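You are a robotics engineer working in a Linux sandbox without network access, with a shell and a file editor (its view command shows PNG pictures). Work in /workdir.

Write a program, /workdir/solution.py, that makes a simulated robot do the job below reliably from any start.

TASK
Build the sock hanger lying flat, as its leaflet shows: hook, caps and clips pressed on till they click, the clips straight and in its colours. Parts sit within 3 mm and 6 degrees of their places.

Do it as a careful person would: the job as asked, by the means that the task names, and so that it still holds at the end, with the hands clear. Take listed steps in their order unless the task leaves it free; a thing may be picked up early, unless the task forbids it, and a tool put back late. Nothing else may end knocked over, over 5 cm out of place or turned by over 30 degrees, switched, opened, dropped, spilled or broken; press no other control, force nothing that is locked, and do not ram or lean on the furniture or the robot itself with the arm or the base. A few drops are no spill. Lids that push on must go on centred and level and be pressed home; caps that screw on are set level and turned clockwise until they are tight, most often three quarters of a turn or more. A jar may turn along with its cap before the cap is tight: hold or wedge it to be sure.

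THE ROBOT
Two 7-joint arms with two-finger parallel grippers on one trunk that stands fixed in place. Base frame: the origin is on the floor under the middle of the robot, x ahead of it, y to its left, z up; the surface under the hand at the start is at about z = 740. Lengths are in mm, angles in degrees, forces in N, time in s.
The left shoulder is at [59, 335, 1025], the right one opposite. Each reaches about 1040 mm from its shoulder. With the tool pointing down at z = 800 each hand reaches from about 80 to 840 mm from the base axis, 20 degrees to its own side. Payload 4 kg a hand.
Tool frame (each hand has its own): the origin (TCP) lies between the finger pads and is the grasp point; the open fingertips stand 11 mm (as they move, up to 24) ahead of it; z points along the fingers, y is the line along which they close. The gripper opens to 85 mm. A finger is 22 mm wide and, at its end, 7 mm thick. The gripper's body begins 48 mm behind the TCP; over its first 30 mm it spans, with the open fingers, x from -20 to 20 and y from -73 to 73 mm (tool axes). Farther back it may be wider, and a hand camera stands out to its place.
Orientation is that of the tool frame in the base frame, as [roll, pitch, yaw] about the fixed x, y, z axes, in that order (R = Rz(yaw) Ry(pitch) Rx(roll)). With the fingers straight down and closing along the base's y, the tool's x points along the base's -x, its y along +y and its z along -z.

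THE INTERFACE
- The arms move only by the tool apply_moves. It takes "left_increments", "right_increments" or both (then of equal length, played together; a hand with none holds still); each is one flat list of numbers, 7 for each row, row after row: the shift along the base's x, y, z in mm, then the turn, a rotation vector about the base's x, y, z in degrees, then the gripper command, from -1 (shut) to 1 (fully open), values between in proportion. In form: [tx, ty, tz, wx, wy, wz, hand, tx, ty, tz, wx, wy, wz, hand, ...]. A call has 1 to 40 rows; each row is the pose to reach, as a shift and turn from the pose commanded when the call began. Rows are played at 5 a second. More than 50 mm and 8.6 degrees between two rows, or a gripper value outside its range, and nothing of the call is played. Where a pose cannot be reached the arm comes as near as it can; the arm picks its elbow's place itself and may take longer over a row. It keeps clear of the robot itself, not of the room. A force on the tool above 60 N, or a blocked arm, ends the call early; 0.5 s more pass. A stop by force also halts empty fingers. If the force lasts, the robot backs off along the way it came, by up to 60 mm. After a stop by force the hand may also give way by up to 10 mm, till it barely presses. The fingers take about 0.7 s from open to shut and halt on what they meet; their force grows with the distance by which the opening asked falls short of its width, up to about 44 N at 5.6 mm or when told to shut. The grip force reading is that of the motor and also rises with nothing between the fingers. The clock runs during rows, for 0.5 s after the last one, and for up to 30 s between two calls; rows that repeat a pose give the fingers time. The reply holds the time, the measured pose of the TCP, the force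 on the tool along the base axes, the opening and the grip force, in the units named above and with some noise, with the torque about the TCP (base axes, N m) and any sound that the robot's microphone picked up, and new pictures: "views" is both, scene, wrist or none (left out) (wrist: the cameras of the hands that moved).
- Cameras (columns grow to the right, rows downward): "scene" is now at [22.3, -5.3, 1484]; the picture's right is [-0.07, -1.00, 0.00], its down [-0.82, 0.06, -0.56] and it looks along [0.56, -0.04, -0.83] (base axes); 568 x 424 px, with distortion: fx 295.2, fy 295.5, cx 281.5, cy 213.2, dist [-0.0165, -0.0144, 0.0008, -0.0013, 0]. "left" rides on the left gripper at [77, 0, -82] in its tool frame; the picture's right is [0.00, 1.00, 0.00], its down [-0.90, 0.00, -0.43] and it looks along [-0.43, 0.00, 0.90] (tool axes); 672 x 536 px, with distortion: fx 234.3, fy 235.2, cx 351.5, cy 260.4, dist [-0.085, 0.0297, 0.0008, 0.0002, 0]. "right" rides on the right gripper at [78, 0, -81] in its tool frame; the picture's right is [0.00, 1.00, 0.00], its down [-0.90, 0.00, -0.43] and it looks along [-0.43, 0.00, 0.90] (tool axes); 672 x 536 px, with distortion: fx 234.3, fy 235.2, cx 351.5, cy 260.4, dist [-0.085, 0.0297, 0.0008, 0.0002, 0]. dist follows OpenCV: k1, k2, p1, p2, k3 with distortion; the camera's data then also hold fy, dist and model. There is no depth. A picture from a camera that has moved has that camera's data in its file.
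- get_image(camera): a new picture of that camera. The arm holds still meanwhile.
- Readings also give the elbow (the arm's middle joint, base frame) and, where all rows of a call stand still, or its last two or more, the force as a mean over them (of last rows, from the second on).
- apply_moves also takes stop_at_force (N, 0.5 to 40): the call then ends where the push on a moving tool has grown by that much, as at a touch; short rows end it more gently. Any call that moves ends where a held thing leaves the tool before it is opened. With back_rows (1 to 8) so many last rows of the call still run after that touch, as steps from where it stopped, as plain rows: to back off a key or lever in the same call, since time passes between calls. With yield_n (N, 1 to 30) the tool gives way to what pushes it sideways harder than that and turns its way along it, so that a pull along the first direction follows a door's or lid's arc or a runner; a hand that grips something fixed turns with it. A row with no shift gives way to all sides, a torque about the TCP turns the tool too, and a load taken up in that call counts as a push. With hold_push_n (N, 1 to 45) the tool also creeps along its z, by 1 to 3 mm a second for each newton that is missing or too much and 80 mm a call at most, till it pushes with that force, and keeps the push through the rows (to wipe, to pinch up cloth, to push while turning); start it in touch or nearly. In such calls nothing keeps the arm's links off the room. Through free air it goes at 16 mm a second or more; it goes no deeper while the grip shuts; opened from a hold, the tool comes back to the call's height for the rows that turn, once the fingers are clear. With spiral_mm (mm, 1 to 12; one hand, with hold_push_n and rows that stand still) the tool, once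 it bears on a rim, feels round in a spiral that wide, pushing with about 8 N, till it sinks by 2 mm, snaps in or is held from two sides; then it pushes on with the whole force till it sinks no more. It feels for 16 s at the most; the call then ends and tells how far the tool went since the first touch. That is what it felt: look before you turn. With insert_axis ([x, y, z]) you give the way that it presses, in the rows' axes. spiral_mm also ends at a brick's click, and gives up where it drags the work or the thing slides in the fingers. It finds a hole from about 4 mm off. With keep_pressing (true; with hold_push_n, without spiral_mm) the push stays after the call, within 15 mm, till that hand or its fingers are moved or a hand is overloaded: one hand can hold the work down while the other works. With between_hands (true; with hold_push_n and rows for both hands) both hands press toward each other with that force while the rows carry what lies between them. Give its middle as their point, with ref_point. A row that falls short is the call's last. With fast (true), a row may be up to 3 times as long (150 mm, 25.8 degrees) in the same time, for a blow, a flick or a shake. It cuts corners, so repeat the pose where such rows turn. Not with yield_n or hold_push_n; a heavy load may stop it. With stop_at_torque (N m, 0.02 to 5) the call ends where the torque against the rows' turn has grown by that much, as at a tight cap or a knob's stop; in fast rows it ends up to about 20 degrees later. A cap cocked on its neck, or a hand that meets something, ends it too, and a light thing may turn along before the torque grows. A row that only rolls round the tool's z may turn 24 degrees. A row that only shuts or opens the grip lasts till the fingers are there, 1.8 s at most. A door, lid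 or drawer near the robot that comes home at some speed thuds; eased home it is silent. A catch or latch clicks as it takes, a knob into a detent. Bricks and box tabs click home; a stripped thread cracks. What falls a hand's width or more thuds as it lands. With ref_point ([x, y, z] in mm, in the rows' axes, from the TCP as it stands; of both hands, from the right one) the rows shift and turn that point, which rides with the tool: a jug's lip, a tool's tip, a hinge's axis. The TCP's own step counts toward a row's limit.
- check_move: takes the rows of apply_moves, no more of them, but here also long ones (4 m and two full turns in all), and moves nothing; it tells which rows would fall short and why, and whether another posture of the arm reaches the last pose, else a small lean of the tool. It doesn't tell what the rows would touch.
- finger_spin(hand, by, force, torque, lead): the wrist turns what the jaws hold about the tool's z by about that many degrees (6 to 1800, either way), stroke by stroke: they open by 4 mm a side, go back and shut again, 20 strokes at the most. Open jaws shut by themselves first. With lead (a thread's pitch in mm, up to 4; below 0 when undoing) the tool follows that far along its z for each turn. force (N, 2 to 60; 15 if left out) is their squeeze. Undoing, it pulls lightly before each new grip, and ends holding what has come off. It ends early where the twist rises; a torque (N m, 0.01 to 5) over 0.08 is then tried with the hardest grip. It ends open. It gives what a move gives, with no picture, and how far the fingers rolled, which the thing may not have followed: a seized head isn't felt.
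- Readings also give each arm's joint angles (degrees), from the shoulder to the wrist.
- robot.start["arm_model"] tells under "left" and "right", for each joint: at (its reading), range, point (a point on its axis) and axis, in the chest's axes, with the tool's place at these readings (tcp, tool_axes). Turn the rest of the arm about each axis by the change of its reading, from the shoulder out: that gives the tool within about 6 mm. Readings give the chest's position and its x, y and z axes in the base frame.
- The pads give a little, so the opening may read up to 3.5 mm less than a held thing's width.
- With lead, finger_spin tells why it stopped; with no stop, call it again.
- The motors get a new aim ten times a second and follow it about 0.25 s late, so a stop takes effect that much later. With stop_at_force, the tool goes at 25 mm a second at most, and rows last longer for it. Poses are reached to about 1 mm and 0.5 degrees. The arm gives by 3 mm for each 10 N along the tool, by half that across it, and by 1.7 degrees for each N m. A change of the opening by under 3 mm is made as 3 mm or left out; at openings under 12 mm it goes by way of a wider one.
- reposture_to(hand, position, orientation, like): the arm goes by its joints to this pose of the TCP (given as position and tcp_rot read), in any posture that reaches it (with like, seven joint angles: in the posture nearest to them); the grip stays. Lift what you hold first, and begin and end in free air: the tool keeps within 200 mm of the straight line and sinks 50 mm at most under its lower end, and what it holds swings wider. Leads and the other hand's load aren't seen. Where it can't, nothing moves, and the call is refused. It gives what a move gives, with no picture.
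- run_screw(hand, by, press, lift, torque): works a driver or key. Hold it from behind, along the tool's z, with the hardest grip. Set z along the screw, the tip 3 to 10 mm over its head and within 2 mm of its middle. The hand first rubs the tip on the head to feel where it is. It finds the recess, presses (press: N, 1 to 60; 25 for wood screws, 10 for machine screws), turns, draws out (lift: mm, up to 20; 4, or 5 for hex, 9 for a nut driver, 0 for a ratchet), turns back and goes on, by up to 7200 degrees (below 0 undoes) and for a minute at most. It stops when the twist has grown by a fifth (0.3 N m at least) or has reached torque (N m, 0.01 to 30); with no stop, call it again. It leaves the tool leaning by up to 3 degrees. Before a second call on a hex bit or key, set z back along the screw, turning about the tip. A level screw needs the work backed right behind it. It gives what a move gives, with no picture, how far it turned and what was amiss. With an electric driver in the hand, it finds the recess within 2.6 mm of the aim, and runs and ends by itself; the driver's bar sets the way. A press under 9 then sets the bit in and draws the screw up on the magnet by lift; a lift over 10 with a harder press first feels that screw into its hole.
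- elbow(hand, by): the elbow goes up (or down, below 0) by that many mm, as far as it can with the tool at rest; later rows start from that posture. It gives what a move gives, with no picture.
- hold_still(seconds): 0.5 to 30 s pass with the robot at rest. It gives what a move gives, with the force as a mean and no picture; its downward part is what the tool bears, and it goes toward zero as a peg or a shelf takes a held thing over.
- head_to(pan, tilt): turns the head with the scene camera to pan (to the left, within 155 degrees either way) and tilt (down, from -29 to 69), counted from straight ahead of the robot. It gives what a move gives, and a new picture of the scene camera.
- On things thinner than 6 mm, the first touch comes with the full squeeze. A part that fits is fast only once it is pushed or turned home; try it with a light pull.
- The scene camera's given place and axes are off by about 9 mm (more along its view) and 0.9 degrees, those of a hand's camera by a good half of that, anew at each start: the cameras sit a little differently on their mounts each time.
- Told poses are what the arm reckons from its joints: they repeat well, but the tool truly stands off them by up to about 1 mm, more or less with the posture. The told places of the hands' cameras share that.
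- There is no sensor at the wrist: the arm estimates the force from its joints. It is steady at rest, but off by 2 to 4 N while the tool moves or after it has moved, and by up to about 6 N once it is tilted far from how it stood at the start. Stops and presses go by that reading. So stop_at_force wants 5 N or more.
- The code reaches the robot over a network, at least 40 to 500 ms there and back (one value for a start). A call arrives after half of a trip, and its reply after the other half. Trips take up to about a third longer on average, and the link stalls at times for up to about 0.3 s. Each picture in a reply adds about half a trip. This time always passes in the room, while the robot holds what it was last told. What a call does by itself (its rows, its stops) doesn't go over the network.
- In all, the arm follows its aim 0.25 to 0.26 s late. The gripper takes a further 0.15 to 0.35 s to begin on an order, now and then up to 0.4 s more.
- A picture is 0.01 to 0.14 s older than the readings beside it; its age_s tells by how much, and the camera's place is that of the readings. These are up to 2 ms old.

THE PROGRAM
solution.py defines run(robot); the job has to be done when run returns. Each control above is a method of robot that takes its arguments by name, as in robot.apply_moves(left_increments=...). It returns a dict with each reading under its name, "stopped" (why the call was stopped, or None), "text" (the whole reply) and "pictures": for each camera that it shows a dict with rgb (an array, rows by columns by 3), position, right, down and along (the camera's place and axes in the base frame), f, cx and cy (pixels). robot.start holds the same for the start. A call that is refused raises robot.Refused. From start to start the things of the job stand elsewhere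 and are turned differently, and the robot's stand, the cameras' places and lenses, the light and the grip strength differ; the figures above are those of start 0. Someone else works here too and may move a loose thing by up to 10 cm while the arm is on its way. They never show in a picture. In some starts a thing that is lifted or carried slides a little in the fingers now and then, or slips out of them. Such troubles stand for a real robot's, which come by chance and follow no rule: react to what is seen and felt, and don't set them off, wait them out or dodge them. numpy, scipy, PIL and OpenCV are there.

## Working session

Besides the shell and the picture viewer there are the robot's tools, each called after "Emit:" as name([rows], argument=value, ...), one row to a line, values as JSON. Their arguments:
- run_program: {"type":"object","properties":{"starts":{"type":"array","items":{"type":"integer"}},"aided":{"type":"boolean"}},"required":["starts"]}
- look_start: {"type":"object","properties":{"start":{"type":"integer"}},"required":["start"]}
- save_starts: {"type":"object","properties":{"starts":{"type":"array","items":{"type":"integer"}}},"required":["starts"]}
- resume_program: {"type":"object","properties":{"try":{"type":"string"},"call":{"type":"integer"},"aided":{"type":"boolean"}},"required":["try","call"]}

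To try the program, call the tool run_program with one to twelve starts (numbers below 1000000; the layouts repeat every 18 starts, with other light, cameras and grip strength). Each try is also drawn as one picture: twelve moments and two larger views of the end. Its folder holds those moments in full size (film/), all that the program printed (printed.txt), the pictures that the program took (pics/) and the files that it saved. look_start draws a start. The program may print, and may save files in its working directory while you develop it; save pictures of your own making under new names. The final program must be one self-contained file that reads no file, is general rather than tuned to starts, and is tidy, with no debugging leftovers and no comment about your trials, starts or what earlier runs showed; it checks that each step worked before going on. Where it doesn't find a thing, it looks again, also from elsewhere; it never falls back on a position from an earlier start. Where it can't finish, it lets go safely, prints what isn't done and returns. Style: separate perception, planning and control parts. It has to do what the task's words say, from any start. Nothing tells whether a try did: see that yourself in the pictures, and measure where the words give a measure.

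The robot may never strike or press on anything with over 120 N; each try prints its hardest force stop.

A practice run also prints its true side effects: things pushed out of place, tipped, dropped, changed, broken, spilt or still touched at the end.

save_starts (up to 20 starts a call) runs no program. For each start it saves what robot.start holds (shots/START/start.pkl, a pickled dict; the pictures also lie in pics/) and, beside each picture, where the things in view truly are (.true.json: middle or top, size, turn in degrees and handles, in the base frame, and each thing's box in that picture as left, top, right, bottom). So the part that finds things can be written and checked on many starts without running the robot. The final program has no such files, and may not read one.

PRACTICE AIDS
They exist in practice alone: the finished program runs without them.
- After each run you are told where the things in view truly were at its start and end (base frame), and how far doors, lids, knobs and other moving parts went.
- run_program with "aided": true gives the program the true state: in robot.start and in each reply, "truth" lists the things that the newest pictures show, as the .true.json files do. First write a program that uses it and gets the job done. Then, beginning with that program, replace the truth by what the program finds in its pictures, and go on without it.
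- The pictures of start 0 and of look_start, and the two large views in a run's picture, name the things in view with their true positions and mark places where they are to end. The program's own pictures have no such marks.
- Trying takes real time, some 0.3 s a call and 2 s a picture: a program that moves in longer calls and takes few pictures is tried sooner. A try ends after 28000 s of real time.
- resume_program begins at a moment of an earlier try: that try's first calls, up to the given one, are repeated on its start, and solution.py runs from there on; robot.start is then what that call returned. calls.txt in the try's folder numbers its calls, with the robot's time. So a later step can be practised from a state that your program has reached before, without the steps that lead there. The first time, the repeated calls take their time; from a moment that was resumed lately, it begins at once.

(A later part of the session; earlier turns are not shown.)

Emit:
run_program(starts=[90007,252,257,258,261,264,268])

```text
start 90007: the program ran to its end; ended at 884 s after 492 calls; force stops 0; side effects: none; picture: runs/092_start90007/film.png
truly, at the start (base frame, mm): white hanger frame middle [665.0, 35.0, 760.0], turned -90.0 degrees; teal hanger bar middle [524.0, 2.0, 760.0], turned 91.0 degrees; grey hanger link middle [737.0, 262.0, 755.0], turned 166.0 degrees; grey hanger link middle [735.0, -201.0, 755.0], turned 69.0 degrees; teal hanger hook middle [758.0, -83.0, 756.0], turned 168.0 degrees; black press cap middle [807.0, 393.0, 746.0], turned 89.0 degrees; black press cap middle [743.0, 61.0, 755.0], turned -126.0 degrees; black press cap middle [699.0, -327.0, 755.0], turned 136.0 degrees; black press cap middle [832.0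, -281.0, 746.0], turned 37.0 degrees; red hanger clip middle [469.0, 129.0, 756.0], turned 6.0 degrees; yellow hanger clip middle [471.0, -191.0, 756.0], turned -6.0 degrees; blue hanger clip middle [461.0, 461.0, 756.0], turned -130.0 degrees; blue hanger clip middle [580.0, -270.0, 756.0], turned -90.0 degrees; yellow hanger clip middle [481.0, -411.0, 755.0], turned 7.0 degrees; red hanger clip middle [597.0, 235.0, 756.0], turned -85.0 degrees; blue hanger clip middle [646.0, -181.0, 756.0], turned 172.0 degrees
truly, at the end (base frame, mm): white hanger frame middle [668.0, 36.0, 760.0], turned -90.0 degrees; teal hanger bar middle [550.0, 36.0, 760.0], turned -90.0 degrees; grey hanger link middle [594.0, 186.0, 765.0], turned 90.0 degrees; grey hanger link middle [594.0, -114.0, 765.0], turned 90.0 degrees; teal hanger hook middle [726.0, 35.0, 756.0], turned -91.0 degrees; black press cap middle [995.0, 359.0, 748.0], turned 163.0 degrees; black press cap middle [643.0, 186.0, 770.0], turned -127.0 degrees; black press cap middle [642.0, -114.0, 770.0], turned 135.0 degrees; black press cap middle [546.0, -114.0, 770.0], turned 38.0 degrees; red hanger clip middle [643.0, 289.0, 756.0], turned -90.0 degrees; yellow hanger clip middle [471.0, -191.0, 756.0], turned -6.0 degrees; blue hanger clip middle [461.0, 461.0, 756.0], turned -130.0 degrees; blue hanger clip middle [580.0, -270.0, 756.0], turned -90.0 degrees; yellow hanger clip middle [481.0, -411.0, 755.0], turned 7.0 degrees; red hanger clip middle [597.0, 235.0, 756.0], turned -85.0 degrees; blue hanger clip middle [646.0, -181.0, 756.0], turned 173.0 degrees
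Trouble: the black cap has slipped out of the fingers
Trouble: no black cap can be found and taken
Trouble: no black cap can be found and taken
Trouble: no black cap can be found and taken
Trouble: no black cap can be found and taken
Trouble: no black cap can be found and taken
Trouble: no black cap can be found and taken
Stopped: too much went wrong
Not done: the bar's left cap, the frame's clip 1, the frame's clip 2, the frame's clip 3, the frame's clip 4, the frame's clip 5, the frame's clip 6, the bar's clip 1, the bar's clip 2, the bar's clip 3, the bar's clip 4, the bar's clip 5, the bar's clip 6

start 252: the program ran to its end; ended at 1734 s after 858 calls; force stops 0; side effects: none; picture: runs/092_start252/film.png
truly, at the start (base frame, mm): white hanger frame middle [515.0, -15.0, 760.0], turned -90.0 degrees; teal hanger bar middle [329.0, -15.0, 760.0], turned -90.0 degrees; grey hanger link middle [610.0, 408.0, 755.0], turned -35.0 degrees; grey hanger link middle [555.0, -405.0, 755.0], turned -90.0 degrees; teal hanger hook middle [631.0, -113.0, 756.0], turned -53.0 degrees; black press cap middle [505.0, 447.0, 746.0], turned 147.0 degrees; black press cap middle [661.0, 118.0, 746.0], turned -161.0 degrees; black press cap middle [606.0, -205.0, 755.0], turned 31.0 degrees; black press cap middle [738.0, -378.0, 746.0], turned 84.0 degrees; red hanger clip middle [416.0, 39.0, 756.0], turned 10.0 degrees; yellow hanger clip middle [262.0, -233.0, 749.0], turned -78.0 degrees; blue hanger clip middle [425.0, 160.0, 756.0], turned -135.0 degrees; blue hanger clip middle [387.0, -307.0, 756.0], turned 175.0 degrees; yellow hanger clip middle [490.0, -242.0, 756.0], turned -25.0 degrees; red hanger clip middle [430.0, 360.0,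 756.0], turned -90.0 degrees; blue hanger clip middle [301.0, -347.0, 756.0], turned 85.0 degrees
truly, at the end (base frame, mm): white hanger frame middle [527.0, -30.0, 760.0], turned -90.0 degrees; teal hanger bar middle [411.0, -30.0, 761.0], turned -90.0 degrees; grey hanger link middle [454.0, 120.0, 766.0], turned -89.0 degrees; grey hanger link middle [454.0, -180.0, 766.0], turned -90.0 degrees; teal hanger hook middle [585.0, -29.0, 756.0], turned -90.0 degrees; black press cap middle [501.0, 120.0, 770.0], turned -25.0 degrees; black press cap middle [406.0, 120.0, 770.0], turned -48.0 degrees; black press cap middle [502.0, -180.0, 770.0], turned 61.0 degrees; black press cap middle [407.0, -180.0, 770.0], turned 83.0 degrees; red hanger clip middle [372.0, 39.0, 756.0], turned -90.0 degrees; yellow hanger clip middle [372.0, -8.0, 756.0], turned -89.0 degrees; blue hanger clip middle [468.0, -7.0, 756.0], turned -89.0 degrees; blue hanger clip middle [373.0, -145.0, 756.0], turned -90.0 degrees; yellow hanger clip middle [468.0, -99.0, 756.0], turned -90.0 degrees; red hanger clip middle [468.0, -145.0, 756.0], turned -90.0 degrees; blue hanger clip middle [372.0, 85.0, 756.0], turned -90.0 degrees
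Trouble: the teal hook has slipped out of the fingers
Trouble: the black cap has moved
Trouble: the black cap has slipped out of the fingers
Trouble: the part for the frame's clip 1 is held badly
Trouble: the yellow clip has slipped out of the fingers
The sock hanger is built.

start 257: the program ran to its end; ended at 1183 s after 617 calls; force stops 0; side effects: none; picture: runs/092_start257/film.png
truly, at the start (base frame, mm): white hanger frame middle [715.0, -65.0, 760.0], turned -90.0 degrees; teal hanger bar middle [529.0, -65.0, 760.0], turned -90.0 degrees; grey hanger link middle [728.0, 356.0, 755.0], turned 84.0 degrees; grey hanger link middle [854.0, -494.0, 748.0], turned 1.0 degrees; teal hanger hook middle [765.0, -315.0, 756.0], turned -90.0 degrees; black press cap middle [817.0, 60.0, 755.0], turned -173.0 degrees; black press cap middle [857.0, 241.0, 746.0], turned 101.0 degrees; black press cap middle [858.0, -234.0, 746.0], turned 110.0 degrees; black press cap middle [730.0, -390.0, 755.0], turned -90.0 degrees; red hanger clip middle [618.0, 107.0, 756.0], turned -180.0 degrees; yellow hanger clip middle [642.0, -464.0, 756.0], turned -74.0 degrees; blue hanger clip middle [559.0, 304.0, 756.0], turned -9.0 degrees; blue hanger clip middle [663.0, -318.0, 756.0], turned -98.0 degrees; yellow hanger clip middle [531.0, -510.0, 756.0], turned -178.0 degrees; red hanger clip middle [694.0, 285.0, 756.0], turned -60.0 degrees; blue hanger clip middle [514.0, -323.0, 756.0], turned -48.0 degrees
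truly, at the end (base frame, mm): white hanger frame middle [728.0, -59.0, 760.0], turned -89.0 degrees; teal hanger bar middle [611.0, -59.0, 761.0], turned -89.0 degrees; grey hanger link middle [652.0, 90.0, 766.0], turned 91.0 degrees; grey hanger link middle [656.0, -210.0, 766.0], turned -90.0 degrees; teal hanger hook middle [785.0, -59.0, 756.0], turned -91.0 degrees; black press cap middle [700.0, 91.0, 770.0], turned -171.0 degrees; black press cap middle [604.0, 90.0, 770.0], turned 103.0 degrees; black press cap middle [704.0, -209.0, 770.0], turned 111.0 degrees; black press cap middle [608.0, -210.0, 770.0], turned -90.0 degrees; red hanger clip middle [573.0, -129.0, 756.0], turned -89.0 degrees; yellow hanger clip middle [667.0, 9.0, 756.0], turned -89.0 degrees; blue hanger clip middle [668.0, -37.0, 756.0], turned -88.0 degrees; blue hanger clip middle [574.0, -175.0, 756.0], turned -89.0 degrees; yellow hanger clip middle [573.0, -83.0, 756.0], turned -89.0 degrees; red hanger clip middle [667.0, 55.0, 756.0], turned -89.0 degrees; blue hanger clip middle [570.0, 55.0, 756.0], turned -89.0 degrees
Trouble: the fingers have no room at the frame's clip 2
The sock hanger is built.

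start 258: the program ran to its end; ended at 1087 s after 675 calls; force stops 0; side effects: none; picture: runs/092_start258/film.png
truly, at the start (base frame, mm): white hanger frame middle [715.0, -65.0, 760.0], turned -90.0 degrees; teal hanger bar middle [459.0, -10.0, 753.0], turned -91.0 degrees; grey hanger link middle [751.0, 179.0, 755.0], turned -156.0 degrees; grey hanger link middle [783.0, -471.0, 755.0], turned 34.0 degrees; teal hanger hook middle [808.0, -151.0, 756.0], turned 31.0 degrees; black press cap middle [842.0, -46.0, 748.0], turned -92.0 degrees; black press cap middle [742.0, 387.0, 746.0], turned 175.0 degrees; black press cap middle [746.0, -394.0, 755.0], turned -37.0 degrees; black press cap middle [712.0, -257.0, 755.0], turned -26.0 degrees; red hanger clip middle [601.0, 39.0, 756.0], turned 86.0 degrees; yellow hanger clip middle [506.0, -283.0, 756.0], turned 85.0 degrees; blue hanger clip middle [540.0, 378.0, 756.0], turned 1.0 degrees; blue hanger clip middle [648.0, -396.0, 756.0], turned -88.0 degrees; yellow hanger clip middle [615.0, -489.0, 756.0], turned 129.0 degrees; red hanger clip middle [627.0, 94.0, 756.0], turned 93.0 degrees; blue hanger clip middle [594.0, -300.0, 756.0], turned -15.0 degrees
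truly, at the end (base frame, mm): white hanger frame middle [726.0, -71.0, 760.0], turned -90.0 degrees; teal hanger bar middle [609.0, -69.0, 761.0], turned -90.0 degrees; grey hanger link middle [653.0, 80.0, 766.0], turned -90.0 degrees; grey hanger link middle [651.0, -220.0, 766.0], turned 89.0 degrees; teal hanger hook middle [784.0, -72.0, 756.0], turned -91.0 degrees; black press cap middle [605.0, 81.0, 770.0], turned -76.0 degrees; black press cap middle [701.0, 80.0, 770.0], turned 84.0 degrees; black press cap middle [603.0, -219.0, 770.0], turned -38.0 degrees; black press cap middle [699.0, -220.0, 770.0], turned -27.0 degrees; red hanger clip middle [666.0, -185.0, 756.0], turned -91.0 degrees; yellow hanger clip middle [666.0, -139.0, 756.0], turned -91.0 degrees; blue hanger clip middle [666.0, -93.0, 756.0], turned -90.0 degrees; blue hanger clip middle [571.0, 46.0, 756.0], turned -90.0 degrees; yellow hanger clip middle [570.0, -46.0, 756.0], turned -90.0 degrees; red hanger clip middle [570.0, -138.0, 756.0], turned -90.0 degrees; blue hanger clip middle [570.0, -184.0, 756.0], turned -91.0 degrees
The sock hanger is built.

start 261: the program ran to its end; ended at 1107 s after 700 calls; force stops 0; side effects: none; picture: runs/092_start261/film.png
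truly, at the start (base frame, mm): white hanger frame middle [616.0, 35.0, 760.0], turned -90.0 degrees; teal hanger bar middle [357.0, 76.0, 751.0], turned 94.0 degrees; grey hanger link middle [610.0, 417.0, 755.0], turned 48.0 degrees; grey hanger link middle [738.0, -342.0, 753.0], turned -169.0 degrees; teal hanger hook middle [716.0, -49.0, 756.0], turned 163.0 degrees; black press cap middle [753.0, 235.0, 746.0], turned -172.0 degrees; black press cap middle [698.0, 182.0, 755.0], turned 29.0 degrees; black press cap middle [650.0, -192.0, 755.0], turned 168.0 degrees; black press cap middle [707.0, -167.0, 755.0], turned 118.0 degrees; red hanger clip middle [428.0, 398.0, 756.0], turned -78.0 degrees; yellow hanger clip middle [480.0, 44.0, 756.0], turned 140.0 degrees; blue hanger clip middle [414.0, 289.0, 756.0], turned -46.0 degrees; blue hanger clip middle [427.0, -239.0, 756.0], turned -166.0 degrees; yellow hanger clip middle [433.0, -337.0, 756.0], turned -71.0 degrees; red hanger clip middle [520.0, 128.0, 756.0], turned 112.0 degrees; blue hanger clip middle [510.0, -83.0, 756.0], turned -27.0 degrees
truly, at the end (base frame, mm): white hanger frame middle [625.0, 33.0, 760.0], turned -90.0 degrees; teal hanger bar middle [507.0, 34.0, 761.0], turned -90.0 degrees; grey hanger link middle [552.0, 183.0, 766.0], turned 90.0 degrees; grey hanger link middle [551.0, -117.0, 766.0], turned -91.0 degrees; teal hanger hook middle [682.0, 33.0, 756.0], turned -89.0 degrees; black press cap middle [600.0, 183.0, 770.0], turned -170.0 degrees; black press cap middle [503.0, 184.0, 770.0], turned 135.0 degrees; black press cap middle [598.0, -117.0, 770.0], turned 167.0 degrees; black press cap middle [503.0, -116.0, 770.0], turned 118.0 degrees; red hanger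 clip middle [469.0, 103.0, 756.0], turned -90.0 degrees; yellow hanger clip middle [469.0, 11.0, 756.0], turned -90.0 degrees; blue hanger clip middle [565.0, 56.0, 756.0], turned -90.0 degrees; blue hanger clip middle [469.0, 149.0, 756.0], turned -90.0 degrees; yellow hanger clip middle [469.0, 57.0, 756.0], turned -90.0 degrees; red hanger clip middle [565.0, -82.0, 756.0], turned -90.0 degrees; blue hanger clip middle [469.0, -81.0, 756.0], turned -91.0 degrees
Trouble: the black cap has slipped out of the fingers
Trouble: the part for the frame's clip 6 is held badly
Trouble: the yellow clip has slipped out of the fingers
The sock hanger is built.

start 264: the program ran to its end; ended at 1052 s after 609 calls; force stops 0; side effects: none; picture: runs/092_start264/film.png
truly, at the start (base frame, mm): white hanger frame middle [665.0, -15.0, 760.0], turned -90.0 degrees; teal hanger bar middle [479.0, -15.0, 760.0], turned -90.0 degrees; grey hanger link middle [769.0, 138.0, 755.0], turned 118.0 degrees; grey hanger link middle [702.0, -443.0, 755.0], turned -155.0 degrees; teal hanger hook middle [772.0, -129.0, 756.0], turned 95.0 degrees; black press cap middle [901.0, 228.0, 746.0], turned 83.0 degrees; black press cap middle [662.0, 182.0, 755.0], turned 168.0 degrees; black press cap middle [706.0, -335.0, 755.0], turned -87.0 degrees; black press cap middle [809.0, -333.0, 746.0], turned -88.0 degrees; red hanger clip middle [423.0, 158.0, 749.0], turned -89.0 degrees; yellow hanger clip middle [449.0, -236.0, 756.0], turned 128.0 degrees; blue hanger clip middle [605.0, 77.0, 756.0], turned -5.0 degrees; blue hanger clip middle [573.0, -74.0, 756.0], turned -167.0 degrees; yellow hanger clip middle [515.0, -332.0, 756.0], turned -67.0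 degrees; red hanger clip middle [573.0, 349.0, 756.0], turned 79.0 degrees; blue hanger clip middle [508.0, -432.0, 756.0], turned -60.0 degrees
truly, at the end (base frame, mm): white hanger frame middle [673.0, -11.0, 760.0], turned -90.0 degrees; teal hanger bar middle [557.0, -13.0, 761.0], turned -90.0 degrees; grey hanger link middle [599.0, 138.0, 766.0], turned 91.0 degrees; grey hanger link middle [601.0, -162.0, 766.0], turned -89.0 degrees; teal hanger hook middle [731.0, -11.0, 756.0], turned -89.0 degrees; black press cap middle [649.0, -161.0, 770.0], turned 82.0 degrees; black press cap middle [647.0, 139.0, 770.0], turned 169.0 degrees; black press cap middle [553.0, -163.0, 770.0], turned -87.0 degrees; black press cap middle [551.0, 137.0, 770.0], turned -88.0 degrees; red hanger clip middle [519.0, -82.0, 756.0], turned -89.0 degrees; yellow hanger clip middle [613.0, 57.0, 756.0], turned -90.0 degrees; blue hanger clip middle [614.0, -35.0, 756.0], turned -90.0 degrees; blue hanger clip middle [614.0, 11.0, 756.0], turned -90.0 degrees; yellow hanger clip middle [518.0, -36.0, 756.0], turned -90.0 degrees; red hanger clip middle [613.0, 103.0, 756.0], turned -90.0 degrees; blue hanger clip middle [519.0, -128.0, 756.0], turned -90.0 degrees
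Trouble: the fingers met something at the yellow clip
The sock hanger is built.

start 268: the simulator could not run this start; take another
```

```bash
cd /workdir && cp final_v6.py solution.py && cmp solution.py runs/091_start90007/solution.py && cmp solution.py runs/089_start221/solution.py && echo "identical to the tested build"; python3 -c "import solution; print(callable(solution.run))"; grep -c "open(\|pickle" solution.py
```

```text
identical to the tested build
True
0
```

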